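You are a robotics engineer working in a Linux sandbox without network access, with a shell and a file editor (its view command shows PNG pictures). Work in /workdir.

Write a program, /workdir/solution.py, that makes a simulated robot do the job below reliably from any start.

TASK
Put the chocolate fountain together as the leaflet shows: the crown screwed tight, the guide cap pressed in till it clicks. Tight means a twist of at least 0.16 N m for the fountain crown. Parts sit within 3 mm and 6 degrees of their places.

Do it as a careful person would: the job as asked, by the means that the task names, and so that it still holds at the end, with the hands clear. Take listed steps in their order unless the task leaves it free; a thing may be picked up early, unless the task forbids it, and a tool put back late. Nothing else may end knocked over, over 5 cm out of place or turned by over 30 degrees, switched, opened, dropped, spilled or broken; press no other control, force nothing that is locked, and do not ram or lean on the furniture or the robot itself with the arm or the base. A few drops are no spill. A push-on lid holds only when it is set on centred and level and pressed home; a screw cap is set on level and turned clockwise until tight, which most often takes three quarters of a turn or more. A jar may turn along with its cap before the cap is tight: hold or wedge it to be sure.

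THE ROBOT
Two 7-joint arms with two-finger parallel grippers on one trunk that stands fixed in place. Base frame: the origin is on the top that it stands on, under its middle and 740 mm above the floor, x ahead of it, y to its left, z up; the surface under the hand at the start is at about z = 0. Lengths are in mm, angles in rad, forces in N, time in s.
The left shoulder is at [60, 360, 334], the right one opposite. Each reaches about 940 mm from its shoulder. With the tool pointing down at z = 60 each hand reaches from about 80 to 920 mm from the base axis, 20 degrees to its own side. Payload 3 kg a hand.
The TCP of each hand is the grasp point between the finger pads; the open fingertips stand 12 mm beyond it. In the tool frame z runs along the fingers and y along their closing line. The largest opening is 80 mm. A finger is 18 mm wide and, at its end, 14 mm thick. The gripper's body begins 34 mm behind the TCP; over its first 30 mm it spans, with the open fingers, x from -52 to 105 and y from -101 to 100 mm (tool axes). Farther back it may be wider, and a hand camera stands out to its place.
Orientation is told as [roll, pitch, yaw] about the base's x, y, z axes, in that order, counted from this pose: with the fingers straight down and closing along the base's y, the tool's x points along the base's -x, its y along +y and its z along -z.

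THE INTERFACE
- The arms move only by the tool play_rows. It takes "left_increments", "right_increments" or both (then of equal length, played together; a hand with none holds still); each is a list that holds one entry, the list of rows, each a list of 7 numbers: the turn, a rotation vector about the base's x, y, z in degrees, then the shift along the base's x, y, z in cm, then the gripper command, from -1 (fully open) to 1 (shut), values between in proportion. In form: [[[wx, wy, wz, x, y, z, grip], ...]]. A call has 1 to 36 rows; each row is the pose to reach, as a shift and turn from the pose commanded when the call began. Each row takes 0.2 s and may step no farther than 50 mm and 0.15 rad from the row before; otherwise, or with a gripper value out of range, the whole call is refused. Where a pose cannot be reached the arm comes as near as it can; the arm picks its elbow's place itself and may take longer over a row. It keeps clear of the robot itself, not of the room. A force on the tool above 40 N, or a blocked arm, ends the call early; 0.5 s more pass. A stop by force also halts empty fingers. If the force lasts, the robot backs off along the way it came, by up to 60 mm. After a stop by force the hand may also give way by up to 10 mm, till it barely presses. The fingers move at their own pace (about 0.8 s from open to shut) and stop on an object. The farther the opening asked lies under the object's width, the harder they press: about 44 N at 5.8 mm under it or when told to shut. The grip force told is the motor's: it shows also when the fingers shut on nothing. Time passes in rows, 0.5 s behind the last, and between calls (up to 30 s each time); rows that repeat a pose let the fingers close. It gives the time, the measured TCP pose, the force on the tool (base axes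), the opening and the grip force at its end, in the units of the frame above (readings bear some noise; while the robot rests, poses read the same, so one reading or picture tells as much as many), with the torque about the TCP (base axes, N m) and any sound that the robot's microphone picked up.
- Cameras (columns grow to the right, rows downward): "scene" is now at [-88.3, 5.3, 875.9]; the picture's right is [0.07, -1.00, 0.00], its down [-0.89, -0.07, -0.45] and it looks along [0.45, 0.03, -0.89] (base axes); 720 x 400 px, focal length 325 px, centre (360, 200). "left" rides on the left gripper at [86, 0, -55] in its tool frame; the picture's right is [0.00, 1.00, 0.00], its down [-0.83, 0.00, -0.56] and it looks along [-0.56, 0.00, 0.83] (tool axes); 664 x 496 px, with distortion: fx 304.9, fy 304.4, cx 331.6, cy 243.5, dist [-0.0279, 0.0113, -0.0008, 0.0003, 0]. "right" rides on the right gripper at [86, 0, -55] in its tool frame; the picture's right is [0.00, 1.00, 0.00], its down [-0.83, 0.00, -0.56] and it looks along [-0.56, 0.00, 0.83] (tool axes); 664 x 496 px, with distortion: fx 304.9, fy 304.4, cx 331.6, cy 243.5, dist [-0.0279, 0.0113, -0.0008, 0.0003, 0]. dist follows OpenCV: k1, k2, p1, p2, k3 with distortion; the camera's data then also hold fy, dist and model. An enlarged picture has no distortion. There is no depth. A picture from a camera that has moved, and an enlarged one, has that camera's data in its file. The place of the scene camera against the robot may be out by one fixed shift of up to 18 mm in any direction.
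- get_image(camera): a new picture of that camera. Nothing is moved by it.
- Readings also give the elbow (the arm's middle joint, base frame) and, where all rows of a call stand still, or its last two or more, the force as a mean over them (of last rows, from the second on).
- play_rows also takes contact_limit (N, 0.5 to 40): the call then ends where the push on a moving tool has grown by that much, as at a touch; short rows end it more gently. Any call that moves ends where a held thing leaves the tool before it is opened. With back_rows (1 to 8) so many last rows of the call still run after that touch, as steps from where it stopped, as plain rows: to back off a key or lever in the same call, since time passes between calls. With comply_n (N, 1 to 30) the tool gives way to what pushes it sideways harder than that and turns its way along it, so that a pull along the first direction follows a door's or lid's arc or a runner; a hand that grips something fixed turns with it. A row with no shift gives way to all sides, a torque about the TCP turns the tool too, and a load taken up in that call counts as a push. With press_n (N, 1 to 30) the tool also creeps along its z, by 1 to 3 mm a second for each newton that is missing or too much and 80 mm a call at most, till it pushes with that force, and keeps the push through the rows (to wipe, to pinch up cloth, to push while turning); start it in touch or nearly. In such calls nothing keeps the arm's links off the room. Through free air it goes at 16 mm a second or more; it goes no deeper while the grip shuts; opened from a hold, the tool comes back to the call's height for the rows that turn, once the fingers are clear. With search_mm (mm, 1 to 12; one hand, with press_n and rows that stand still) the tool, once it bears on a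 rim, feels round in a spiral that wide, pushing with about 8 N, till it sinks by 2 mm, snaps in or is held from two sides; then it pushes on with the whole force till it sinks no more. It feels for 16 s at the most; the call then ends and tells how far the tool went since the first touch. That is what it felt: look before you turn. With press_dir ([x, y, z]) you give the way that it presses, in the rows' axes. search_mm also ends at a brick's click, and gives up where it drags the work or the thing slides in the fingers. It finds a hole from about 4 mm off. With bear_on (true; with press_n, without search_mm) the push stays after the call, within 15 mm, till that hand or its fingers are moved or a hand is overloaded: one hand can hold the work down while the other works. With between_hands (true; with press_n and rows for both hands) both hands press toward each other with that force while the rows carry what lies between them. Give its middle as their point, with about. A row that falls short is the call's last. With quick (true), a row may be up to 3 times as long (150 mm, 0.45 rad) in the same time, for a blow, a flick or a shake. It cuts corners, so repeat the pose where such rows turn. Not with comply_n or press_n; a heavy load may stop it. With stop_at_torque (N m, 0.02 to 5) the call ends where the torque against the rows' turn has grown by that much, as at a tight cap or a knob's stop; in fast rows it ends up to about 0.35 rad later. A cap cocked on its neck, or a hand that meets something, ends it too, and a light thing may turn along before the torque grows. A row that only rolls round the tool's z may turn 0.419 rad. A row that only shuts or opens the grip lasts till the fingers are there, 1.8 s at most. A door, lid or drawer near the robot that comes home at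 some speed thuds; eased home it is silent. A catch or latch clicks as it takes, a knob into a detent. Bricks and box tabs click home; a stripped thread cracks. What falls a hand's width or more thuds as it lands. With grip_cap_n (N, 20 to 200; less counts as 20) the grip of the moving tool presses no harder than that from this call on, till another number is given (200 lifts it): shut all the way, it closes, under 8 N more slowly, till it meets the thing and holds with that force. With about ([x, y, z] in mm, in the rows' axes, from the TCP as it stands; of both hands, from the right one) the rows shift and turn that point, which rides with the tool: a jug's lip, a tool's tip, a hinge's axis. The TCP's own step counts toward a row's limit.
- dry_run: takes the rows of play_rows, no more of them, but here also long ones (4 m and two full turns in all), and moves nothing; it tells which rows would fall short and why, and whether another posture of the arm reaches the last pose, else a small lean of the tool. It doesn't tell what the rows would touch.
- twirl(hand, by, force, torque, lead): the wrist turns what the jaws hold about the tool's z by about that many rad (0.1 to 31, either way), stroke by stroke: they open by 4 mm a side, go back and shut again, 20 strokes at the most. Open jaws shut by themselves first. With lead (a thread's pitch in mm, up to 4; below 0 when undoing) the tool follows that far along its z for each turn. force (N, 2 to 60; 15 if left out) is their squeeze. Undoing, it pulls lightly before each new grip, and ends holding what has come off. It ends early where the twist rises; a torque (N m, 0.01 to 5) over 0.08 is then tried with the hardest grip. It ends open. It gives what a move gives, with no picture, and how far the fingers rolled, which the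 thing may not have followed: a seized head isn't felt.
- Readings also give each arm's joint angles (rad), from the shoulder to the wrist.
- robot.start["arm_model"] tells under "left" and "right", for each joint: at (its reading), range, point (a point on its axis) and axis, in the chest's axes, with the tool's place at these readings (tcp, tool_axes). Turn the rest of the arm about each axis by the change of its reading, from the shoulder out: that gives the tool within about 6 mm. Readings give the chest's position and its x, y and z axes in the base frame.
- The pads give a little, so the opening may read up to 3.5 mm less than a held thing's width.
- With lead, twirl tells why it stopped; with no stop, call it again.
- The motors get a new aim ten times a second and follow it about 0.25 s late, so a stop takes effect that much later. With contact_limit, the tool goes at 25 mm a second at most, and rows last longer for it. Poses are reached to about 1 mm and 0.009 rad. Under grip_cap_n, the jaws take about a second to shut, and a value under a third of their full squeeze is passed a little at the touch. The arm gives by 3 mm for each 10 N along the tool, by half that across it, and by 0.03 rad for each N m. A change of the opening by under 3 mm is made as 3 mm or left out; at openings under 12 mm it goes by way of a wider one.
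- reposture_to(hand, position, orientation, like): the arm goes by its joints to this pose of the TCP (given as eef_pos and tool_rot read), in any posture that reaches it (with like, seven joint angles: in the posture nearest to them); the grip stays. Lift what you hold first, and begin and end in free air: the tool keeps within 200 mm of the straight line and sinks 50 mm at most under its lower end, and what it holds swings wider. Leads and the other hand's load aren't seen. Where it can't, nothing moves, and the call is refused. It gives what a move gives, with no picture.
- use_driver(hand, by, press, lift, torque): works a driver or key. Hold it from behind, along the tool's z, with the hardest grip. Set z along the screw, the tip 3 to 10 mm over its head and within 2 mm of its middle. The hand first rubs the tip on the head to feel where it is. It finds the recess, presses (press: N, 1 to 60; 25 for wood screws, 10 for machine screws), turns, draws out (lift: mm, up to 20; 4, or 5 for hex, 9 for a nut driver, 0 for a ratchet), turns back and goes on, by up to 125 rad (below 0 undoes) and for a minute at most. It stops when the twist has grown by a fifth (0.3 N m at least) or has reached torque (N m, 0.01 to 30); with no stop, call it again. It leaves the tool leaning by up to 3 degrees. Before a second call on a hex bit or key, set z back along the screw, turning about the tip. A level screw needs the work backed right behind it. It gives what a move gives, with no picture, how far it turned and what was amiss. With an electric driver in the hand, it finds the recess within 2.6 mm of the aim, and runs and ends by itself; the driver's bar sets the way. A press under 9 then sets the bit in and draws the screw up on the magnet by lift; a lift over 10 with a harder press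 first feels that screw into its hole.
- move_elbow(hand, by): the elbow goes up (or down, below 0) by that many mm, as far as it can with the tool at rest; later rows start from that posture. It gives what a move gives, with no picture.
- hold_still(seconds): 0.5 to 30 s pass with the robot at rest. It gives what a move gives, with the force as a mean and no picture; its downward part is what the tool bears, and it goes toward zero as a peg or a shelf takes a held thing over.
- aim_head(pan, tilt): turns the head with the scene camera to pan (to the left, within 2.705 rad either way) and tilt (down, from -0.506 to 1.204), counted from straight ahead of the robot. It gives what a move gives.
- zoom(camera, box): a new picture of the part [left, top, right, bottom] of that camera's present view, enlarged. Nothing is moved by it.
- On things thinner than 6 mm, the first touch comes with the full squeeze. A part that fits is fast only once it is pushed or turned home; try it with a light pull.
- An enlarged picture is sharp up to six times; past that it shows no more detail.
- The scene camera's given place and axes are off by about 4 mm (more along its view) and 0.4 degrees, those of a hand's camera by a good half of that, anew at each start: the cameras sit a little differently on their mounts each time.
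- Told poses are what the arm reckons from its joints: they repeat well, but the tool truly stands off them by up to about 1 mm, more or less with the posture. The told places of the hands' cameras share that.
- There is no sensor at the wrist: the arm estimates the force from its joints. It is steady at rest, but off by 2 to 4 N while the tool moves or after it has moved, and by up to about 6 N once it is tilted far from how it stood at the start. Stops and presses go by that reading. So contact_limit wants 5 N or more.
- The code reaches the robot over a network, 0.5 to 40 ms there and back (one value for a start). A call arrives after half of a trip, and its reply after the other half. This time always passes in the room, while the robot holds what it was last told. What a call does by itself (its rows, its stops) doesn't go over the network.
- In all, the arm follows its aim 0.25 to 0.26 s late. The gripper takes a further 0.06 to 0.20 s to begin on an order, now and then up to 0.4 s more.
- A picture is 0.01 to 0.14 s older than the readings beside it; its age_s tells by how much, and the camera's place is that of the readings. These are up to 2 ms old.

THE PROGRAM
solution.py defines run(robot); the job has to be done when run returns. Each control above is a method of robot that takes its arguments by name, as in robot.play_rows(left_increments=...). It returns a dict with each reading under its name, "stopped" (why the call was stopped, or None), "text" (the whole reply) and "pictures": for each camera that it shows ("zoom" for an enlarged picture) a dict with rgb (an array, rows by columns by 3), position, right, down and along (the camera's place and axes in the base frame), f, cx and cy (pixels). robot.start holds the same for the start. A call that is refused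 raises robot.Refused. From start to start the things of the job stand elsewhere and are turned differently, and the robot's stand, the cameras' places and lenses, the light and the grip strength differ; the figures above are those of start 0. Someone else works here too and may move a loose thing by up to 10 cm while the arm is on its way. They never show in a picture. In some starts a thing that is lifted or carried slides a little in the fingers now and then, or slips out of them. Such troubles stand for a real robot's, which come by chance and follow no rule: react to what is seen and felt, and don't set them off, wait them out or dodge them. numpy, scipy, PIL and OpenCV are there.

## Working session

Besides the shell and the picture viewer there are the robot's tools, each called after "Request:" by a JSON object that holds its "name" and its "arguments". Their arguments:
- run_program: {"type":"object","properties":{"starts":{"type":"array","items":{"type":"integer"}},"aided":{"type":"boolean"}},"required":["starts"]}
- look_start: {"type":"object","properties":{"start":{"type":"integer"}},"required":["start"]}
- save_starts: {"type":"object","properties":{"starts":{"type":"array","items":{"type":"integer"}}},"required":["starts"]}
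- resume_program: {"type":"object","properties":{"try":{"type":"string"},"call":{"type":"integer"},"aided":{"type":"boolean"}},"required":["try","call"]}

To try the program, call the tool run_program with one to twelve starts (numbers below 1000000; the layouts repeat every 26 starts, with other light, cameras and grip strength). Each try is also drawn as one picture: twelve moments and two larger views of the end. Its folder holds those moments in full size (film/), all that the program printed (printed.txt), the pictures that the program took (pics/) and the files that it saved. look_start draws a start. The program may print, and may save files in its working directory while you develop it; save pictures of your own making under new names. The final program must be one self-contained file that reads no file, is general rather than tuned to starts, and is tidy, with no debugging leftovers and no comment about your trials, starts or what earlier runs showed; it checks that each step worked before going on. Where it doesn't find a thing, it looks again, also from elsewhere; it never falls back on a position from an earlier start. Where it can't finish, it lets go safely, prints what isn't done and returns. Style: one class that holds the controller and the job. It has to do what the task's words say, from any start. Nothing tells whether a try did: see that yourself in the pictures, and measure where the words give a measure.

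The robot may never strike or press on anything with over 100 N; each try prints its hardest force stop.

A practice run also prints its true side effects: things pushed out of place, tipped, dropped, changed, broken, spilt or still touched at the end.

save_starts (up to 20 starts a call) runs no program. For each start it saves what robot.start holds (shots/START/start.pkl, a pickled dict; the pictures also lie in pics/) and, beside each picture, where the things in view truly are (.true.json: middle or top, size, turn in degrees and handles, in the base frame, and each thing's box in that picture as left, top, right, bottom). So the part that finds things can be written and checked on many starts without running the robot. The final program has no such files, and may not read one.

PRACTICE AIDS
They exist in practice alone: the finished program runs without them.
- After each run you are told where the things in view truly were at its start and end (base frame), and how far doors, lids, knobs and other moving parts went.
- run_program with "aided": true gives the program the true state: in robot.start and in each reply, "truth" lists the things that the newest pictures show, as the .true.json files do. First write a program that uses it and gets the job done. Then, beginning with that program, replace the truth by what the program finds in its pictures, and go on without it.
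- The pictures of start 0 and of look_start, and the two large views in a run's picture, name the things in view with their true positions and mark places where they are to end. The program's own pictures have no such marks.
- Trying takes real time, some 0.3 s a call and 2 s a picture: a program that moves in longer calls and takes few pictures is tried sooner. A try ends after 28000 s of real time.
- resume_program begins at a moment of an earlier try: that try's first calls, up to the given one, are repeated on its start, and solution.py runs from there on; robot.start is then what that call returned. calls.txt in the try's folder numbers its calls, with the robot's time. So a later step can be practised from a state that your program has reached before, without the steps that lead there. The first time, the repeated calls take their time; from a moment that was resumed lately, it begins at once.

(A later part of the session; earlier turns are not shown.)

```bash
cd /workdir && sed -n 1,520p src/e_job.py
```

```text
# ---------------------------------------------------------------- the controller and the job

class FountainBuilder:
    """One arm works at a time while the other waits at the side. A setback raises RuntimeError.

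    A thing is "seen" when its pose is roughly known and "exact" when it has been measured close up.
    """

    def __init__(self, robot):
        self.robot, self.readings, self.lens = robot, dict(robot.start), {}
        self.arms = [Record(name=name, side=side, opening=80, lens_error=None,
                            shoulder=np.add(robot.start["chest position"], robot.start["arm_model"][name]["point"][0]))
                     for name, side in (("left", 1), ("right", -1))]
        for self.arm in self.arms:
            self.learn_lens(self.arm.name, robot.start, self.tool())
        self.fountain = Record(shape=BASE, pose=None, seen=False, exact=False)
        self.parts = [Record(shape=shape, pose=None, seen=False, exact=False, clicked=False, misses=[], grip=grip,
                             width=width, seat=seat, play=play) for shape, grip, width, seat, play in STEPS]
        self.fixtures, self.board, self.held, self.hold = [], pose(), None, None

    # ------------------------------------------------------------ the job

    def run(self):
        try:
            self.persist(self.survey)
            self.persist(self.measure_base)
            while self.parts:
                part = self.parts[0]
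                self.persist(self.install, part)
                self.fountain.shape = stacked(self.fountain.shape, part.shape, part.seat)
                self.parts.pop(0)
            self.persist(self.park)
            print("The fountain is together: the crown is tight and the cap has clicked.")
        except Exception as trouble:
            print(f"Stopped: {trouble}. Not done:", ", ".join(part.shape.name for part in self.parts) or "parking")
            self.let_go()

    def persist(self, action, *arguments):
        for left in reversed(range(8)):
            try:
                return action(*arguments)
            except RuntimeError as trouble:
                if not left:
                    raise
                print(f"Trying again: {trouble}.")
                self.back_off()

    def back_off(self):
        """Rises clear of the work, with the part if it is still in the fingers."""
        if not self.held:
            self.set_opening(min(80, self.gap() + 18))
        rise = self.fountain.shape.height + 50 + (self.held.grip if self.held else TIP) - self.tool()[2, 3]
        self.follow([moved(self.tool(), Z * max(rise, 0))], 15)

    def let_go(self):
        for action in (self.back_off, self.set_aside, self.park):
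            try:
                if self.held or action != self.set_aside:
                    action()
            except RuntimeError as trouble:
                print(f"While letting go: {trouble}.")

    def install(self, part):
        """Gets a part onto its seat from wherever it is, and makes it fast there."""
        finish = {SMALL.name: self.seat_tiers, CROWN.name: self.tighten_crown, CAP.name: self.press_cap}
        for _ in range(12):
            if self.held is part and angle(self.hold[:3, 2], -Z) < 0.18 and self.serves(self.arm, part):
                self.insert(part)
            elif self.held:
                self.set_aside()
            elif self.on_axis(part) and self.is_seated(part, part.play + 2.5):
                return finish[part.shape.name](part) if part.shape.name in finish else None
            else:
                self.take(part)
        raise RuntimeError(f"the {part.shape.name} does not get onto its seat")

    def on_axis(self, part):
        return part.pose is not None and np.hypot(*apply(np.linalg.inv(self.fountain.pose), part.pose[:3, 3])[:2]) < 6

    def serves(self, arm, part):
        """Whether an arm reaches high enough over the fountain to fit the part."""
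        return strain(arm, stance(arm, self.fountain.pose, self.fountain.shape.height + part.grip + 25, 0)) < 1.5

    # ------------------------------------------------------------ taking and setting down

    def take(self, part):
        name = part.shape.name
        if not (part.seen and self.on_axis(part)):
            self.locate(part)
        plan = self.plan_grasp(part, self.arms)
        self.use(plan.arm)
        place, top = middle(part.shape, part.pose), skeleton(part.shape, part.pose)[:, 2].max()
        self.travel(self.viewpoint(place, top + 45, 0, roll_of(plan.arm, plan.tool), part), plan.opening)
        if self.inspect(part, enough=0.3) < 0.72 or not stands(part):
            if not self.examine(part, part.pose, 0.55):
                raise RuntimeError(f"the {name} can't be made out")
        plan = self.plan_grasp(part, [self.arm])
        plan = plan if plan.cost < BARRED else self.plan_grasp(part, self.arms)
        part.exact = False
        if plan.cost >= BARRED:
            return self.take(self.in_the_way(part))
        part.misses.append(plan.tool)
        self.use(plan.arm)
        up = self.fountain.pose[:3, 2] if self.on_axis(part) else upward(plan.tool)
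        self.travel(self.over(part, plan.tool, up, 10), plan.opening)
        if self.feel_way(plan.tool) > 3:
            raise RuntimeError(f"the hand met something on its way to the {name}")
        self.set_opening(0)
        if self.gap() < EMPTY or stands(part) and abs(self.gap() - part.width) > 5:
            raise RuntimeError(f"the fingers did not close on the {name}")
        self.held, self.hold, part.misses = part, np.linalg.inv(self.tool()) @ part.pose, []
        self.hold[1, 3] -= apply(np.linalg.inv(self.tool()), plan.tool[:3, 3])[1]  # the fingers centre it
        if part.shape is SPACER and self.hold[2, 2] > 0:  # it is the same either way up
            self.hold = self.hold @ pose(Z * SPACER.height, X * np.pi)
        if part.shape is AUGER and stands(part) and len(self.fixtures) == 1:
            self.fixtures.append((PEG, part.pose))
        return self.move([moved(self.tool(), 40 * up)], 10)

    def in_the_way(self, part):
        """The neighbour that has to be moved before a hand can get at the next part."""
        for other in self.parts[1:] if part is self.parts[0] else []:
            if other.seen and apart(other.pose[:3, 3], part.pose[:3, 3]) < 280:
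                where, other.pose = other.pose, None
                freed, other.pose = self.plan_grasp(part, self.arms).cost < BARRED, where
                if freed:
                    return other
        raise RuntimeError(f"no hand can get at the {part.shape.name}")

    @staticmethod
    def over(part, tool, up, gap):
        """The tool drawn back till its fingertips are a gap over the part."""
        return moved(tool, ((skeleton(part.shape, part.pose) @ up).max() + gap
                            - (apply(tool, fingers(part.width)) @ up).min()) * up)

    def plan_grasp(self, part, arms):
        """The easiest way to take a part with one of these arms."""
        plans, floor = [], skeleton(part.shape, part.pose)[:, 2].min()
        for where, height, spare, holds in ways_to_hold(part):
            options = []
            for arm in arms:
                detour, serves = effort(arm, part.pose[:3, 3]) + 0.3 * (arm is not self.arm), self.serves(arm, part)
                for (lean, aside, cost), roll in product(holds, np.linspace(-3.1, 3.1, 41)):
                    tool = stance(arm, where, height, roll, lean, aside)
                    if tool[2, 2] < -0.5:
                        tips = apply(tool, fingers(part.width + spare))
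                        lift = max(0, (np.maximum(self.grounded(tips)[:, 2], floor) + 2 - tips[:, 2]).max())
                        cost += detour + 5 * (cost < 5 and not serves) + lift / 4 + BARRED * (lift > 9)
                        cost += 4 * sum((abs(tool - miss) < (0.4, 0.4, 0.4, 15)).all() for miss in part.misses)
                        options.append((cost, arm, moved(tool, lift * upward(tool))))
            plans.append(self.easiest(options, min(80, part.width + spare), part))
            if plans[-1].cost < 6:
                break
        return min(plans, key=lambda plan: plan.cost)

    def set_aside(self):
        """Puts the held part down, as upright as the hand allows, where it is easy to take and to fit."""
        part, shape = self.held, self.held.shape
        self.inspect_hold()
        lean = angle(self.hold[:3, 2], -Z)
        tilts = (0, np.pi / 2) if slender(shape) else np.arange(0, lean, 0.1)
        tilt = next((tilt for tilt in tilts if abs(lean - tilt) < STEEPEST
                     and apply(self.lowered(0 * Z, 0, tilt), HAND)[:, 2].min() > 8), lean)
        size = bulk(shape) if tilt else shape.radius
        spots = apply(self.board, box((size - 365, size - 125, 0), (365 - size, 125 - size, 0), 25))
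        low, high = (np.minimum(self.from_things(spots + rise * Z), self.from_trunk(spots + rise * Z))
                     for rise in (0, PALM + 10 + (0 if tilt else part.grip)))
        efforts = {arm.name: np.array([effort(arm, spot) for spot in spots]) for arm in self.arms}
        cost = (np.maximum(size + 35 - low, 0) / 3 + np.maximum(110 - high, 0) / 15 + efforts[self.arm.name]
                + np.min([efforts[arm.name] + 9 * (not self.serves(arm, part)) for arm in self.arms], axis=0)
                + np.linalg.norm(spots - self.tool()[:3, 3], axis=1) / 1000)
        if lean > 0.7:  # the hand must be able to lean either way there
            cost += np.maximum(abs(apart(spots, self.arm.shoulder) - 450) - 60, 0) / 20
        if part is not self.parts[0]:
            cost += np.maximum(280 - apart(spots, self.parts[0].pose[:3, 3]), 0) / 10
        tool = self.easiest([(cost[k], self.arm, self.lowered(spots[k], yaw, tilt)) for k in np.argsort(cost)[:30]
                             for yaw in np.arange(16) * np.pi / 8], part.width + 14).tool
        self.travel(moved(tool, 25 * Z))
        if self.feel_way(moved(tool, -4 * Z)) > 12:
            raise RuntimeError(f"the spot for the {shape.name} is not free")
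        self.release(upward(tool))

    def lowered(self, spot, yaw, tilt):
        """The tool pose in which the held part, tilted so as to right the hand, just touches down on a spot."""
        shape, tool = self.held.shape, pose(turn=Z * yaw) @ np.linalg.inv(self.hold)
        tool = moved(tool, turn=tilt * unit(swing(tool[:3, 2], -Z)))
        lowest = apply(tool, np.vstack([skeleton(shape, self.hold), fingers(self.gap())]))[:, 2].min()
        return moved(tool, spot - (*middle(shape, tool @ self.hold)[:2], lowest))

    def release(self, up):
        """Takes the push off first, or a finger that still bears on the part would drag it along."""
        part, push = self.held, self.readings[self.arm.name + "_force"] @ up
        part.pose = self.tool() @ self.hold
        self.follow([moved(self.tool(), (GIVE * max(push, 0) + 0.5) * up)])
        self.held = None
        self.set_opening(part.width + 14)
        self.move([self.over(part, self.tool(), up, 18)], 15)

    # ------------------------------------------------------------ fitting

    def insert(self, part):
        """Lines the held part up over the fountain, lowers it as far as it goes and lets go."""
        top = self.fountain.shape.height
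        above = top + (25 if part.shape.keyed else 12)
        self.aim(part, above)
        if not self.inspect_hold():
            return self.set_aside()
        axis, seat = self.fountain.pose[:3, 2], self.fountain.pose @ pose(Z * part.seat)
        yaw = heading((self.tool() @ self.hold)[:3, 0] @ seat[:3, :3])
        tool = seat @ pose(turn=Z * (yaw - part.shape.keyed * wrap(yaw, np.pi / 2))) @ np.linalg.inv(self.hold)
        self.move([moved(tool, (height - part.seat) * axis) for height in (above, top + 3)], 25)
        self.settle(moved(tool, (top + 3 - part.seat) * axis))
        # The palm must stay over the auger's tip, so the lower rings slide the last of their way down the tube.
        lowest = max(-2, top + 3 - PALM - self.height_of(tool))
        goal, allowed = moved(tool, lowest * axis), max(0, part.play - lowest) + 2
        if self.feel_way(goal) > allowed and self.coax(part, goal) > allowed:
            raise RuntimeError(f"the {part.shape.name} did not go on")
        return self.release(axis)

    def aim(self, part, above):
        """Holds the part beside the fountain's top, and measures that top with the same camera."""
        for _ in range(3):
            if not self.fountain.exact:
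                self.measure_base()
            yaws = np.arange(0, 2 * np.pi, np.pi / (2 if part.shape.keyed else 12))
            tools = [self.fountain.pose @ pose(Z * above, Z * yaw) @ np.linalg.inv(self.hold) for yaw in yaws]
            tool = self.easiest([(0, self.arm, tool) for tool in tools], part.width + 14).tool
            beside = [moved(tool, side * (part.shape.radius + 28) * tool[:3, 1]) for side in (-1, 1)]
            self.travel(min(beside, key=lambda option: strain(self.arm, option)
                            + np.linalg.norm((option - self.tool())[:2, 3]) / 100))
            if self.inspect_top():
                return
        raise RuntimeError("the fountain's top can't be made out")

    def coax(self, part, goal):
        """Pushes lightly while turning a keyed part to and fro, or while feeling round with a plain one."""
        start, axis = self.tool(), self.fountain.pose[:3, 2]
        if part.shape.keyed:
            for yaw in np.radians([3, -3, 6, -6, 9, -9, 12, -12]):
                sunk = self.height_of(start) - self.height_of(self.tool())
                if sunk < 4:
                    self.follow([moved(start, -sunk * axis, yaw * axis, self.fountain.pose[:3, 3])], rest=3, press_n=6)
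        else:
            self.follow([start], rest=3, press_n=8, search_mm=3)
        return self.feel_way(moved(self.tool(), (self.height_of(goal) - self.height_of(self.tool())) * axis))

    def height_of(self, where):
        """Height over the fountain's foot, along its axis."""
        return (where - self.fountain.pose)[:3, 3] @ self.fountain.pose[:3, 2]

    def rise(self, part):
        return self.height_of(part.pose) - part.seat

    def wring(self, height, opening, force, stroke=STROKE, **limit):
        """Presses the fingertips on what is at this height and turns it clockwise by one stroke.

        Returns the height at the stroke's end and how far it turned.
        """
        axis = self.fountain.pose[:3, 2]
        over = stance(self.arm, self.fountain.pose, height + TIP + 8, roll_of(self.arm, self.tool()))
        if self.arm.opening != opening:
            self.travel(moved(over, 20 * axis), opening)
            self.move([over], 8)
        start = stance(self.arm, self.fountain.pose, height + TIP + 3, self.arm.side * stroke / 2)
        self.spin(self.arm.side * (roll_of(self.arm, start) - roll_of(self.arm, self.tool())))
        self.settle(start)
        self.follow([self.tool()], rest=4, press_n=force)
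        if force > 20:
            drift = np.cross(axis, np.cross((self.tool() - start)[:3, 3], axis))
            self.follow([moved(self.tool(), -1.5 * drift)], press_n=force)
        self.spin(-stroke, press_n=force, **limit)
        sunk, push = height + TIP - self.height_of(self.tool()), self.readings[self.arm.name + "_force"] @ axis
        turn = self.arm.side * (roll_of(self.arm, start) - roll_of(self.arm, self.tool()))
        self.follow([moved(self.tool(), (GIVE * max(push, 0) + 5 + sunk * (sunk > 7)) * axis)])
        if sunk > 7:
            raise RuntimeError("the fingertips slid off what they were turning")
        return height - sunk, turn

    def seat_tiers(self, part):
        """The upper tiers can catch on their spacers; turning the top one under a push settles both."""
        for force in (9, 9, 14, 9, 14, 18):
            if part.seen and self.rise(part) > 1.2:
                height = self.height_of(part.pose) + 15
                for _ in range(2):
                    height = self.wring(height, 44, force)[0]
                self.move([moved(self.tool(), 45 * self.fountain.pose[:3, 2])], 15)
                self.inspect_seat(part)
        if not part.seen or self.rise(part) > 2.8:
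            raise RuntimeError("the tiers do not settle")

    def tighten_crown(self, part):
        """Runs the crown down, then tightens it under a hard push, which keeps the tube from turning along."""
        height, tight = self.height_of(part.pose) + CROWN.height, False
        for _ in range(8):
            before, height = height, self.wring(height, 36, 11)[0]
            if before - height < 0.9 and height < part.seat + CROWN.height + 1.2:
                break
        height = self.wring(height, 36, 30, 1.5)[0]
        for margin in (1.6, 1.6, 1.6, 1.6, 1.3, 1.3, 1.1, 1.1):
            if not tight:
                height, turn = self.wring(height, 36, 30, 1.5, stop_at_torque=margin * TIGHT)
                tight = turn < 1.2
        self.move([moved(self.tool(), 30 * self.fountain.pose[:3, 2])], 15)
        if not (self.is_seated(part, 1.5) and tight):
            raise RuntimeError("the crown is not tight on its seat")

    def press_cap(self, part):
        """Pushes on the cap's knob with the shut fingertips, ever harder, till it clicks."""
        axis = self.fountain.pose[:3, 2]
        touch = stance(self.arm, self.fountain.pose, part.seat + CAP.height + TIP, roll_of(self.arm, self.tool()))
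        self.set_opening(0)
        self.travel(moved(touch, 12 * axis))
        self.feel_way(moved(touch, -3 * axis))
        for force, deeper in ((18, 0), (30, 0), (None, 3), (None, 7)):
            if not part.clicked:
                self.follow([moved(self.tool(), -deeper * axis)], rest=5, **({"press_n": force} if force else {}))
        self.follow([moved(self.tool(), 45 * axis)], 15)
        if not (self.is_seated(part, 1.5) and part.clicked):
            raise RuntimeError("the cap has not clicked home")

    # ------------------------------------------------------------ finding things

    def survey(self):
        """With both arms out of the way, the head camera finds the board, the leaflet and the parts."""
        for self.arm in self.arms:
            self.park()
        self.call("aim_head", pan=0.0, tilt=1.05)
        self.learn_lens("scene", self.call("get_image", camera="scene"), pose())
        view = self.look((400, 0, 0), 450, camera="scene")
        guesses = [pose((450, 0, BOARD_TOP), Z * yaw) for yaw in np.arange(0, np.pi, 0.025)]
        board = search([view], BOARD, guesses, grid(240, 7), (10, 0.1, 0.001, 0.03), cropped=False)
        if board.match < 0.5:
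            raise RuntimeError("the board can't be seen")
        view.known.append((BOARD, board.pose))
        guesses = [pose((300, 0, 0), Z * yaw) for yaw in np.arange(0, 2 * np.pi, 0.05)]
        leaflet = search([view], LEAFLET, guesses, grid(400, 7), (10, 0.1, 0.001, 0.05), cropped=False)
        self.board, self.fixtures = board.pose, [(LEAFLET, leaflet.pose)]
        self.take_stock([self.look(place, 215, camera="scene") for place in self.stations()], self.everywhere(), 0.5)
        for part in self.parts:
            if not part.seen and self.fountain.seen:  # most likely the base hides it
                part.pose = moved(pose(self.fountain.pose[:3, 3]), 120 * unit(self.fountain.pose[:3, 3] * (1, 1, 0)))

    def measure_base(self):
        self.locate(self.fountain)
        height = max(210, self.fountain.shape.height + 60 + (self.held.grip if self.held else 0))
        self.travel(self.viewpoint(self.fountain.pose[:3, 3], height, 40 if self.held else 0))
        self.inspect(self.fountain)

    def stations(self):
        return apply(self.board, [(along, 0, 0) for along in (-290, 0, 290)])

    def everywhere(self):
        return apply(self.board, box((-400, -160, 0), (400, 160, 0), 81))

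    def grounded(self, points):
        """The places on the board or the table under these points."""
        on_board = (abs(apply(np.linalg.inv(self.board), points)[:, :2]) < (396, 156)).all(1)
        return np.column_stack([points[:, :2], BOARD_TOP * on_board])

    def take_stock(self, views, places, enough):
        """Finds what the views should show: first where it was, then upright or leaning at these places."""
        loose = sorted(self.loose(), key=lambda part: PLAINEST_FIRST.index(part.shape.name))
        wanted = [thing for thing in [self.fountain] + loose
                  if not thing.seen or min(off_centre(view, thing.pose[:3, 3]) for view in views) < 0.85]
        for stage, needed in enumerate((0.55, 0.7, enough)):
            for thing in [thing for thing in wanted if thing.seen or stage]:
                shape = thing.shape
                guesses = upright(shape, places) if stage else spun(shape, [thing.pose])
                guesses += leaning(shape, places) if stage == 2 else []
                doubt = (5, 3, 0.08 if stage == 2 else 0.02, 0.3)
                fit = search(views, shape, guesses, grid(50 if stage else 25, 2.5), doubt, cropped=False)
                thing.seen = fit.quality > needed
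                if thing.seen:
                    wanted = [other for other in wanted if other is not thing]
                    if not thing.exact or apart(fit.pose[:3, 3], thing.pose[:3, 3]) > 6:
                        thing.pose, thing.exact = fit.pose, False
                    for view in views:
                        view.known.append((shape, fit.pose))
                        view.solids.append((shape, fit.pose))

    def locate(self, thing):
        """Looks from above where the thing was; failing that, over the whole board, from two sides."""
        rounds = [(self.stations(), roll, self.everywhere(), 0.58) for roll in (0.8, -1.2)]
        if thing.pose is not None:
            last = self.grounded(middle(thing.shape, thing.pose)[None])
            rounds.insert(0, (last, None, last + grid(160, 80), 0.66))
        for targets, roll, places, enough in rounds:
            views = [self.overlook(target, roll) for target in targets]
            self.take_stock(views, places, enough)
            if thing.seen or thing is not self.fountain and self.rummage(thing, views, places, roll):
                return
        raise RuntimeError(f"the {thing.shape.name} can't be found")

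    def rummage(self, part, views, places, roll):
        """Looks for a part that has fallen over, or into the pan. Says whether it was found."""
        shape, fountain, guesses = part.shape, self.fountain, fallen(part.shape, self.grounded(places))
        for _ in range(2):
            fit = search(views, shape, guesses, grid(42, 2.5), ANY_WAY_UP, cropped=False)
            if fit.quality < 0.48:
                break
            if self.examine(part, fit.pose, 0.62):
                return True
            for view in views:
                view.known.append((shape, fit.pose))
        view = self.overlook(apply(fountain.pose, 70 * Z), roll, 120)
        view.traced.append((fountain.shape, fountain.pose))
        ring = apply(fountain.pose, 50 * round_about_z(np.arange(6) * np.pi / 3)[0])
        fit = search([view], shape, fallen(shape, ring, fountain), grid(30, 2.5), ANY_WAY_UP, cropped=False)
        return fit.quality > 0.42 and self.examine(part, fit.pose, 0.62)

    def overlook(self, place, roll=None, radius=190):
        """A view from high over a place; with no roll given, from where the fountain doesn't hide it."""
        self.turn_to(place)
        if roll is None:
            offset = (self.fountain.pose[:3, 3] - place)[:2]
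            facing = wrap(self.arm.side * (heading(offset) - tool_yaw(self.arm, place, 0)))
            roll = np.clip(facing, -1.8, 1.8) if 40 < np.linalg.norm(offset) < 200 else 0.8
        self.travel(self.viewpoint(place, 310 + (self.held.grip if self.held else 0), 60, roll))
        return self.look(place, radius)

    def turn_to(self, place):
        if not self.held:
            self.use(min(self.arms, key=lambda arm: effort(arm, place) + 0.3 * (arm is not self.arm)))

    def viewpoint(self, place, height, back, roll=0.8, part=None):
        """A pose in easy reach from which the hand's camera sees a place, and the part that is there."""
        options = []
        for turn, further, rise in product(roll + np.linspace(-3, 3, 13), (0, 50, 100, 150), (0, 35, 90)):
            tool = stance(self.arm, pose((*place[:2], rise)), height, turn) @ pose(X * (back + further))
            cost = 2 * strain(self.arm, tool) + abs(turn - roll) + further / 50 + rise / 25
            options.append((cost + (12 * self.screened(tool, place, part) if part else 0), self.arm, tool))
        return self.easiest(options, 80).tool

    def screened(self, tool, place, part):
        """The share of a part at a place that other things hide from the hand's camera."""
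        marks = place + part.shape.radius * round_about_z(np.arange(5) * 0.4 * np.pi)[0]
        sight = np.linspace(marks, (tool @ self.lens[self.arm.name].mount)[:3, 3], 12)[1:]
        return np.mean((self.from_things(sight.reshape(-1, 3), part).reshape(-1, 5) < 2).any(0))

    def calibrate(self):
        """Seen from three sides, a part seems to shift by the error in the camera's given place."""
        def worth(thing):
            awkward = strain(self.arm, stance(self.arm, thing.pose, 210, 0)) > 1 or thing.pose[2, 2] < 0.9995
            return thing.shape.radius - 100 * awkward

        mark = max((thing for thing in [self.fountain] + self.loose() if thing.seen), key=worth)
        rough, rates, places = mark.pose[:2, 3].copy(), [], []
        for roll in (1.6, 0, -1.6):
            self.travel(stance(self.arm, pose(mark.pose[:3, 3]), max(165, mark.shape.height + 60), roll), 80)
            self.inspect(mark, 25, (-5, 0, 5))
            rates.append(np.hstack([np.eye(3)[:, :2], self.tool()[:3, :3]]))
            places.append(mark.pose[:3, 3] - BOARD_TOP * Z)
        solution, misfit = np.linalg.lstsq(np.vstack(rates), np.hstack(places), rcond=None)[:2]
        if misfit[0] > 6:
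            raise RuntimeError(f"the {mark.shape.name} did not keep still")
        if all(arm.lens_error is None for arm in self.arms):  # the head camera is out by much the same everywhere
            for _, where in [(BOARD, self.board)] + self.solids(mark):
                where[:2, 3] += solution[:2] - rough
        self.arm.lens_error, mark.pose[:3, 3] = solution[2:], (*solution[:2], BOARD_TOP)

    # ------------------------------------------------------------ measuring things

    def close_ups(self, thing, where, slack=10):
        """A view of the whole thing and, for the auger, a closer one of its flight's end."""
        shape, others = thing.shape, self.solids(thing)
        views = [self.look(middle(shape, where), bulk(shape) + slack, others)]
        if shape is AUGER:
            views.append(self.look(apply(where, Z * (shape.height - 20)), 18 + slack, others))
        return views

    def inspect(self, thing, slack=10, rises=(0,), enough=0.55):
        """Measures a thing that stands under the hand. Returns how well it matched."""
        shape, doubt, shifts = thing.shape, (3, 3, 0.1, 0.2), grid(slack, 1.5)
        views, place = self.close_ups(thing, thing.pose, slack), [middle(shape, thing.pose)]
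        fit = measure(views, shape, spun(shape, [moved(thing.pose, rise * Z) for rise in rises]), shifts, doubt)
        if fit.match < 0.75:
            other = measure(views, shape, upright(shape, place) + leaning(shape, place), shifts, doubt)
            fit = max(fit, other, key=lambda fit: fit.match)
        thing.seen = thing.exact = fit.match > enough
        if not thing.seen:
            raise RuntimeError(f"the {shape.name} is not where it was")
        thing.pose = levelled(views, shape, fit.pose)
        return fit.match

    def examine(self, part, guess, enough):
        """Works out from two sides how a part lies. Says whether it is there."""
        shape, place, views = part.shape, middle(part.shape, guess), []
        self.turn_to(place)
        for roll in (0.9, -0.9):
            self.travel(self.viewpoint(place, place[2] + bulk(shape) + 70, 0, roll, part), 80)
            views.append(self.look(place, bulk(shape) + 16, self.solids(part)))
        under = self.grounded(place[None])
        guesses = [guess] + fallen(shape, under)
        if apart(place, self.fountain.pose[:3, 3]) < BASE.radius + bulk(shape):
            guesses += fallen(shape, under, self.fountain)
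        fit = attitude(views, shape, guesses)
        part.seen = part.exact = fit.match > enough
        if part.seen:
            part.pose = levelled(views, shape, fit.pose)
        return part.seen

    def inspect_hold(self):
        """Measures how the held part sits in the fingers. Says whether it could."""
        part, tool = self.held, self.tool()
        where, (across, closing, along) = tool @ self.hold, tool[:3, :3].T
        views = self.close_ups(part, where)
        fit = measure(views, part.shape, [where], grid(2, 1, across, along), (1, 1, 0.015, 0.1))
        if fit.match < 0.8:
            guesses = [moved(where, turn=closing * tip, about=tool[:3, 3]) for tip in np.linspace(-0.2, 0.2, 13)]
            slid = measure(views, part.shape, guesses, grid(9, 1, across, along), (1, 1, 0.03, 0.1))
            fit = slid if slid.match > fit.match + 0.05 else fit
        if fit.match > 0.45:
            self.hold = np.linalg.inv(tool) @ fit.pose
        return fit.match > 0.45

    def inspect_top(self):
        """Measures where the fountain's top is. Says whether it was there."""
        fountain, axis = self.fountain, self.fountain.pose[:3, 2]
        load = [(self.held.shape, self.tool() @ self.hold)]
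        view = self.look(apply(fountain.pose, Z * (fountain.shape.height - 12)), 28, load)
        fit = measure([view], fountain.shape, [fountain.pose], grid(6, 1), (2, 0.3, 1e-4, 0.1))
```

```bash
cd /workdir && sed -n 520,780p src/e_job.py; cat dev/debug.py
```

```text
        fit = measure([view], fountain.shape, [fountain.pose], grid(6, 1), (2, 0.3, 1e-4, 0.1))
        fountain.seen = fountain.exact = fit.match > 0.4
        if fountain.seen:
            top = apply(fit.pose, Z * fountain.shape.height)
            where = moved(fit.pose, turn=swing(fit.pose[:3, 2], axis), about=top)
            fountain.pose = moved(where, -self.height_of(where) * axis)
        return fountain.seen

    def inspect_seat(self, part):
        """Measures a part that has been set on the fountain, from a second side if need be."""
        fountain, axis, roll = self.fountain, self.fountain.pose[:3, 2], roll_of(self.arm, self.tool())
        seat = moved(part.pose, -self.rise(part) * axis)
        top = apply(fountain.pose, Z * max(part.seat + part.shape.height, fountain.shape.height))
        for turn in (roll, roll - np.copysign(1.5, roll)):
            self.travel(self.viewpoint(top, top[2] + 30, 30, turn), 80)
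            fit = measure(self.close_ups(part, seat, 14), part.shape, [seat], np.arange(-3, 14, 0.7)[:, None] * axis,
                          (0.5, 2, 0.01, 0.1))
            part.seen = fit.match > 0.5 and np.linalg.norm(np.cross(fit.pose[:3, 3] - top, axis)) < 3.5
            if part.seen:
                part.pose = fit.pose
                return

    def is_seated(self, part, tolerance):
        self.inspect_seat(part)
        seated = part.seen and self.rise(part) < tolerance
        if seated and part.shape is AUGER:  # from now on its flight tells the fountain's yaw
            yaw = heading(part.pose[:3, 0] @ self.fountain.pose[:3, :3])
            self.fountain.pose = self.fountain.pose @ pose(turn=Z * yaw)
        return seated

    def learn_lens(self, camera, reply, carrier):
        view = view_of(reply["pictures"][camera])
        mount = pose(view.eye)
        mount[:3, :3] = view.axes
        self.lens[camera] = Record(mount=np.linalg.inv(carrier) @ mount, focal=view.focal, centre=view.centre,
                                   size=np.array(view.rgb.shape[1::-1]))

    def look(self, place, radius, solids=(), camera=None):
        """An enlarged view of a ball, from the working hand's camera unless another is named."""
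        lens, carrier = self.lens[camera or self.arm.name], pose() if camera else self.tool()
        local = apply(np.linalg.inv(carrier @ lens.mount), place)
        scale = lens.focal / max(local[2], 1)
        half = lens.size / 2 * np.clip(2 * radius * scale / lens.size[1], 1 / 6, 0.99)
        centre = np.clip(lens.centre + local[:2] * scale, half, lens.size - half)
        corners = np.hstack([centre - half, centre + half]).tolist()
        view = view_of(self.call("zoom", camera=camera or self.arm.name, box=corners)["pictures"]["zoom"])
        view.solids += solids
        if not camera:
            view.solids += [(FINGER, carrier @ pose((0, side * (self.gap() / 2 + 8), -PALM))) for side in (-1, 1)]
            if self.arm.lens_error is not None:
                view.eye -= carrier[:3, :3] @ self.arm.lens_error
        return view

    # ------------------------------------------------------------ keeping clear

    def easiest(self, options, opening, but=None):
        """The best of some (cost, arm, tool pose), counting also strain, turning and lack of room."""
        plans, best = [], Record(cost=np.inf, arm=self.arm, tool=self.tool(), opening=opening)
        for cost, arm, tool in options:
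            turn, stretch = abs(roll_of(arm, tool) - roll_of(arm, self.tool(arm))), strain(arm, tool)
            cost += stretch + 0.1 * turn + BARRED * (stretch > 2.4)
            plans.append(Record(cost=cost, arm=arm, tool=tool, opening=opening))
        for plan in sorted(plans, key=lambda plan: plan.cost):
            if plan.cost >= best.cost:
                break
            room = self.room(plan.arm, plan.tool, opening, but)
            plan.cost += 0.02 * max(0, 25 - room) ** 2 + BARRED * (room < 1.5)
            if plan.cost < min(best.cost, BARRED) and plan.tool[2, 2] > -0.95:
                plan.cost += BARRED * (not self.reaches(plan.arm, plan.tool))
            best = min(best, plan, key=lambda plan: plan.cost)
        return best

    def reaches(self, arm, tool):
        start = self.tool(arm)
        way = arc(arm, start, moved(tool, 80 * Z))[3::3] + [moved(tool, 80 * Z), tool]
        text = self.call("dry_run", **self.rows(arm, start, way))["text"]
        return "fall short" not in text or arm is not self.arm and "other arm" in text

    def loose(self):
        return [part for part in self.parts if part is not self.held]

    def solids(self, but=None):
        return self.fixtures + [(thing.shape, thing.pose) for thing in [self.fountain] + self.loose()
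                                if thing.pose is not None and thing is not but]

    def room(self, arm, tool, opening, but=None, body=HAND):
        """The gap that the hand and the forearm leave to everything else. Flat ground needs less of it."""
        body, wrist = apply(tool, body), wrist_of(arm, tool)
        half = (arm.shoulder - wrist) / 2
        forearm = half + np.sqrt(max(LINK ** 2 - half @ half, 0)) * Z
        inward = arm.side * unit(np.cross(forearm, tool[:3, 2]))  # the forearm bulges to that side
        balls = wrist + [0 * Z, 62 * inward, 55 * inward + 0.3 * forearm, 0.3 * forearm, 0.55 * forearm]
        points = np.vstack([body, apply(tool, fingers(opening)), balls])
        girth = np.repeat([0, 58], [len(points) - len(balls), len(balls)])
        return min((self.from_things(points, but) - girth).min(), self.from_trunk(body).min(),
                   2.5 * (body - self.grounded(body))[:, 2].min())

    def from_things(self, points, but=None):
        return np.min([np.full(len(points), 500)] + [distance(*solid, points) for solid in self.solids(but)], axis=0)

    def from_trunk(self, points):
        """Distance from the head's mast and from the pedestals, which widen into the shoulders."""
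        girth = np.interp(points[:, 2], (180, 260), (108, 135))
        return np.min([apart(points, 0) - 45] + [apart(points, arm.shoulder) - girth for arm in self.arms], axis=0)

    def clear_height(self, tool, lowest, margin):
        """The first height from the lowest up where the hand and its load have a margin, else the roomiest."""
        body = np.vstack([HAND, skeleton(self.held.shape, self.hold)]) if self.held else HAND
        opening, options = max(self.gap(), self.arm.opening), []
        for height in np.arange(lowest, max(440, lowest + 1), 15):
            room = self.room(self.arm, moved(tool, (height - tool[2, 3]) * Z), opening, body=body)
            if room > margin:
                return height
            options.append((height / 100 - room, height))
        return min(options)[1]

    # ------------------------------------------------------------ moving

    def use(self, arm):
        for self.arm in self.arms:
            if self.arm is not arm or self.twisted():
                self.park()
        self.arm = arm
        if arm.lens_error is None and any(thing.seen for thing in [self.fountain] + self.loose()):
            self.calibrate()

    def park(self):
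        """Swings the arm aside, and further round if the other may need the room at its shoulder."""
        arm, twisted = self.arm, self.twisted()
        crowded = any(part.seen and apart(part.pose[:3, 3], arm.shoulder) < 280 for part in self.parts)
        bearing = 1.5 if crowded else 0.7
        if twisted or arm.side * heading(self.tool()[:3, 3] - arm.shoulder) < bearing - 0.1:
            self.travel(stance(arm, pose(arm.shoulder, Z * arm.side * bearing) @ pose(520 * X), 20, 0.8))
        if twisted:
            with suppress(RuntimeError):
                self.call("reposture_to", hand=arm.name, position=list(self.readings[arm.name + "_eef_pos"]),
                          orientation=list(self.readings[arm.name + "_tool_rot"]), like=[-bearing, *EASY_JOINTS])

    def twisted(self):
        """Whether the upper arm has wound round so far that the elbow will swing sideways and down."""
        return abs(self.readings[self.arm.name + "_joint angles"][2]) > 1.25

    def travel(self, goal, opening=None):
        """Goes to a pose by a way that keeps clear of everything. A part is carried no higher than it must be."""
        ends, way = np.array([self.tool()[:3, 3], goal[:3, 3]]), arc(self.arm, self.tool(), goal)
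        self.arm.opening = opening or self.arm.opening
        away = np.array([apart(ends, tool[:3, 3]) for tool in way])
        lows = [ends[:, 2].min() if self.held else tool[2, 3] for tool in way]
        margins = np.minimum(35, 8 + away.min(1) / 3)
        rises = [self.clear_height(tool, low, margin) - low for tool, low, margin in zip(way, lows, margins)]
        heights = lows + maximum_filter1d(rises, 3)
        if self.held:
            heights = np.maximum(heights, (ends[:, 2] - 4 * np.maximum(away - 90, 0)).max(1))
        heights = np.minimum(np.maximum.accumulate(heights), np.maximum.accumulate(heights[::-1])[::-1])
        self.move([moved(tool, (height - tool[2, 3]) * Z) for tool, height in zip(way, heights)] + [goal])

    def move(self, way, step=45):
        """A move through free air that has to arrive."""
        stopped = self.follow(way, step, rest=1)
        if stopped or np.linalg.norm((self.tool() - way[-1])[:3, 3]) > 10:
            raise RuntimeError(f"the {self.arm.name} hand did not get there ({stopped or 'out of reach'})")

    def settle(self, goal):
        for _ in range(2):
            shift, turn = (self.tool() - goal)[:3, 3], turn_between(self.tool(), goal)
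            if np.linalg.norm(shift) > 0.4 or np.linalg.norm(turn) > 0.005:
                self.follow([goal])

    def feel_way(self, goal):
        """Moves slowly till the goal or a touch. Returns how much of the way is left."""
        left = np.inf
        while left > 2.5:
            before, stopped = left, self.follow([goal], 4.9, contact_limit=7)
            left = np.linalg.norm((self.tool() - goal)[:3, 3])
            if not stopped or before - left < 1.5:
                break
        return left

    def spin(self, yaw, **options):
        """Rolls the tool about its own axis, anticlockwise as seen from above."""
        start = self.tool()
        way = [start @ pose(turn=-Z * turn) for turn in np.linspace(0, yaw, 2 + int(abs(yaw) / 0.35))[1:]]
        stopped = self.follow(way, turn_step=0.4, rest=1, **options)
        if stopped and "torque grew" not in stopped:
            raise RuntimeError("the hand was stopped while turning")

    def follow(self, way, step=45, turn_step=0.14, rest=0, **options):
        """Plays a way of tool poses. Returns why it was stopped, if it was."""
        poses = [self.tool()]
        for goal in way:
            last = poses[-1]
            shift, turn = (goal - last)[:3, 3], turn_between(last, goal)
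            count = 1 + int(max(np.linalg.norm(shift) / step, np.linalg.norm(turn) / turn_step))
            poses += [moved(last, shift * share, turn * share) for share in np.arange(1, count + 1) / count]
        poses += poses[-1:] * rest
        for first in range(0, len(poses) - 1, 36):
            rows = self.rows(self.arm, poses[first], poses[first + 1:first + 37])
            stopped = self.call("play_rows", **rows, **options)["stopped"]
            if self.held and (self.gap() < EMPTY or "left the tool" in (stopped or "")):
                self.lose_part()
            if stopped:
                return stopped
        return None

    def lose_part(self):
        """A part that slips out over the fountain's axis may have landed on its seat; else it is on the ground."""
        part, self.held = self.held, None
        part.pose, part.seen = self.tool() @ self.hold, False
        if not self.on_axis(part):
            part.pose = pose(self.grounded(part.pose[None, :3, 3])[0])
        raise RuntimeError(f"the {part.shape.name} slipped out")

    @staticmethod
    def rows(arm, origin, way):
        rows = [[*np.degrees(turn_between(origin, where)), *(where - origin)[:3, 3] / 10, 1 - arm.opening / 40]
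                for where in way]
        return {arm.name + "_increments": [np.array(rows).tolist()]}

    def set_opening(self, opening):
        self.arm.opening = opening
        self.follow([self.tool()])

    def call(self, name, **arguments):
        try:
            reply = getattr(self.robot, name)(**arguments)
        except self.robot.Refused as refusal:
            raise RuntimeError(f"{name} was refused ({refusal})") from refusal
        self.readings.update(reply)
        if self.parts and any(line.startswith("heard") and "snap" in line for line in reply["text"].splitlines()):
            self.parts[0].clicked = True
        return reply

    def tool(self, arm=None):
        name = (arm or self.arm).name
        turn = Rotation.from_euler("xyz", self.readings[name + "_tool_rot"]).as_rotvec()
        return pose(self.readings[name + "_eef_pos"], turn) @ DOWN

    def gap(self):
        return self.readings[self.arm.name + "_finger_gap"]


def run(robot):
    FountainBuilder(robot).run()


import time as _time, json as _json
_Base=FountainBuilder
_print=print; _LOG=open('log.txt','w')
def print(*a):
    _print(*a,file=_LOG,flush=True)
    if str(a[0]).startswith(('Trying','Stopped','The f','END','While','COAX','!!')): _print(*a)
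def _f(v,n=1): return '['+' '.join(('%.'+str(n)+'f')%x for x in v)+']'
class FountainBuilder(_Base):
    def __init__(s,robot):
        s.n=0; s.T={}; s.t0=_time.time(); s.views=[]; s.fits=[]
        _Base.__init__(s,robot)
    def call(s,name,**k):
        r=_Base.call(s,name,**k); s.n+=1
        if name=='play_rows' and r[s.arm.name+'_elbow'][2]<400: print('   LOW ELBOW #%d'%s.n,s.arm.name,r[s.arm.name+'_elbow'],r[s.arm.name+'_eef_pos'])
        if 'short' in r['text'] and name!='dry_run': print('   SHORT #%d'%s.n,[l[:200] for l in r['text'].split('\n') if 'short' in l])
        if r.get('stopped') and 'grew' not in r['stopped'] and 'as much as was asked' not in r['stopped'] or 'thud' in r['text']: print('!! #%d'%s.n,(r['stopped'] or 'thud')[:160])
        if name=='reposture_to': print('   REPOSTURE #%d'%s.n,s.arm.name,r[s.arm.name+'_joint angles'])
        if r.get('truth'):
            s.lastT=r['truth']
        extra=[l for l in r['text'].split('\n') if l.startswith('heard')]
        if name=='play_rows' and (r['stopped'] or extra or ('press_n' in k and len(list(k.values())[0][0])>6)):
            h=s.arm.name; print('   #%d'%s.n,{a:b for a,b in k.items() if 'incr' not in a},'pos',r[h+'_eef_pos'],'F',r[h+'_force'],'T',r[h+'_wrist_torque'],'gap',r[h+'_finger_gap'],('touch' if 'as much as was asked' in (r['stopped'] or '') else (r['stopped'] or '')[:200]),extra)
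        return r
    def look(s,*a,**k):
        v=_Base.look(s,*a,**k); v.n=s.n; s.views.append(v); s.views=s.views[-4:]; return v
    def vs(s,tag,shape,where,height=None):
        key=shape.name.split()[-1] if 'tier' not in shape.name else shape.name
        if key=='fountain': key='base'; shape=BASE
        c=apply(where,Z*shape.height/2); out='%s #%d t%.0f %s %s tilt %.1f yaw %.1f m%s'%(tag,s.n,s.readings['time'],key,_f(where[:3,3]),np.degrees(angle(where[:3,2],Z)),np.degrees(heading(where[:3,0])),_f(_M[-1:],2))
        L=[t for t in getattr(s,'lastT',[]) if key in t['name']]
        if L:
            t=min(L,key=lambda t:np.linalg.norm(c-t['centre'])); out+='  ERR %s tilt %.1f'%(_f(c-t['centre']),t['tilt'])
            if shape is BASE: out+=' TOP %s'%[_f((apply(where,Z*(t['centre'][2]-12))-t['centre'])[:2]) for t in s.lastT if 'tube' in t['name'] and np.linalg.norm((c-t['centre'])[:2])<30]
            if shape.keyed: out+=' yaw %.1f'%wrap(np.degrees(heading(where[:3,0]))-t['yaw']-(180 if shape.flight else 0),360 if shape.flight else 90)
        print(out)
    def take_stock(s,views,places,enough):
        _Base.take_stock(s,views,places,enough)
        print('stock #%d'%s.n,' '.join('%s%s%s'%(t.shape.name.split()[0 if 'tier' in t.shape.name else -1][:4],_f(t.pose[:2,3],0) if t.pose is not None else '',('' if t.seen else '?')+('T%.0f'%np.degrees(angle(t.pose[:3,2],Z)) if t.pose is not None and t.pose[2,2]<0.998 else '')) for t in [s.fountain]+s.parts),'real %.0f'%(_time.time()-s.t0))
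    def examine(s,part,guess,enough):
        r=_Base.examine(s,part,guess,enough); s.vs('!! examine %s at %s ->'%(r,_f(middle(part.shape,guess),0)),part.shape,_A[-1]); return r
    def in_the_way(s,part):
        r=_Base.in_the_way(s,part); print('!! in the way of',part.shape.name,':',r.shape.name); return r
    def set_aside(s):
        print('!! set aside #%d'%s.n,s.held.shape.name,'lean %.2f'%angle(s.hold[:3,2],-Z)); _Base.set_aside(s)
    def reaches(s,arm,tool):
        r=_Base.reaches(s,arm,tool); print('   reaches',arm.name,_f(tool[:3,3],0),_f(tool[:3,2],2),'roll %.1f'%roll_of(arm,tool),r); return r
    def inspect(s,thing,*a,**k):
        try: return _Base.inspect(s,thing,*a,**k)
        finally: s.vs('inspect',thing.shape,thing.pose)
    def inspect_hold(s):
        before=s.hold
        try: return _Base.inspect_hold(s)
        finally: s.vs('hold',s.held.shape,s.tool()@s.hold); print('    in hand',_f(s.hold[:3,3]),'was',_f(before[:3,3]),'axis',_f(np.degrees(s.hold[:2,2])),'gap',s.gap())
    def inspect_top(s):
        r=_Base.inspect_top(s); s.vs('top',s.fountain.shape,s.fountain.pose); return r
    def inspect_seat(s,part):
        try: _Base.inspect_seat(s,part)
        finally:
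            s.vs('seat %.1f'%s.rise(part),part.shape,part.pose)
            y={t['name']:t['yaw'] for t in getattr(s,'lastT',[])}
            if 'fountain crown' in y and 'riser tube' in y and part.shape is CROWN: print('   crown rel yaw %.0f'%((y['fountain crown']-y['riser tube'])%360))
    def calibrate(s):
        _Base.calibrate(s); print('lens error',s.arm.name,_f(s.arm.lens_error,2))
    def plan_grasp(s,part,arms):
        p=_Base.plan_grasp(s,part,arms); h,t=p.arm,p.tool
        if len(arms)==1: print('grasp',h.name,'cost %.1f'%p.cost,'tool tilt %.2f'%angle(t[:3,2],-Z),'roll %.1f'%roll_of(h,t),'lean %.2f'%angle(-t[:3,2],part.pose[:3,2]),'room %.0f'%s.room(h,t,part.width+18,part),'strain %.1f'%strain(h,t),'elbow',s.readings[h.name+'_elbow'],'q',_f(s.readings[h.name+'_joint angles'],1))
        return p
    def wring(s,*a,**k):
        r=_Base.wring(s,*a,**k); print('   wring',_f(a),k,'->',_f(r)); return r
    def coax(s,part,goal):
        print('COAX at %.1f above goal'%(s.height_of(s.tool())-s.height_of(goal))); r=_Base.coax(s,part,goal); print('   left %.1f'%r); return r
    def release(s,up):
        print('release #%d at %.1f over seat'%(s.n,s.height_of(s.tool()@s.hold)-s.held.seat),'tilt %.2f'%angle((s.tool()@s.hold)[:3,2],Z),'F',s.readings[s.arm.name+'_force']); _Base.release(s,up)
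    def run(s):
        try: _Base.run(s)
        finally: print('END #%d t%.0f real %.0f'%(s.n,s.readings['time'],_time.time()-s.t0))
_M=[0]; _measure=measure
def measure(*a):
    r=_measure(*a); _M.append(r.match); return r
_A=[None]; _attitude=attitude
def attitude(*a):
    r=_attitude(*a); _M.append(r.match); _A.append(r.pose); return r
_search=search
def search(views,shape,guesses,shifts,doubt,cropped=True):
    r=_search(views,shape,guesses,shifts,doubt,cropped)
    if doubt is ANY_WAY_UP and not cropped: print('   rummage',shape.name,len(guesses),'q %.2f'%r.quality,_f(middle(shape,r.pose),0),'tilt %.0f'%np.degrees(angle(r.pose[:3,2],Z)))
    return r
```

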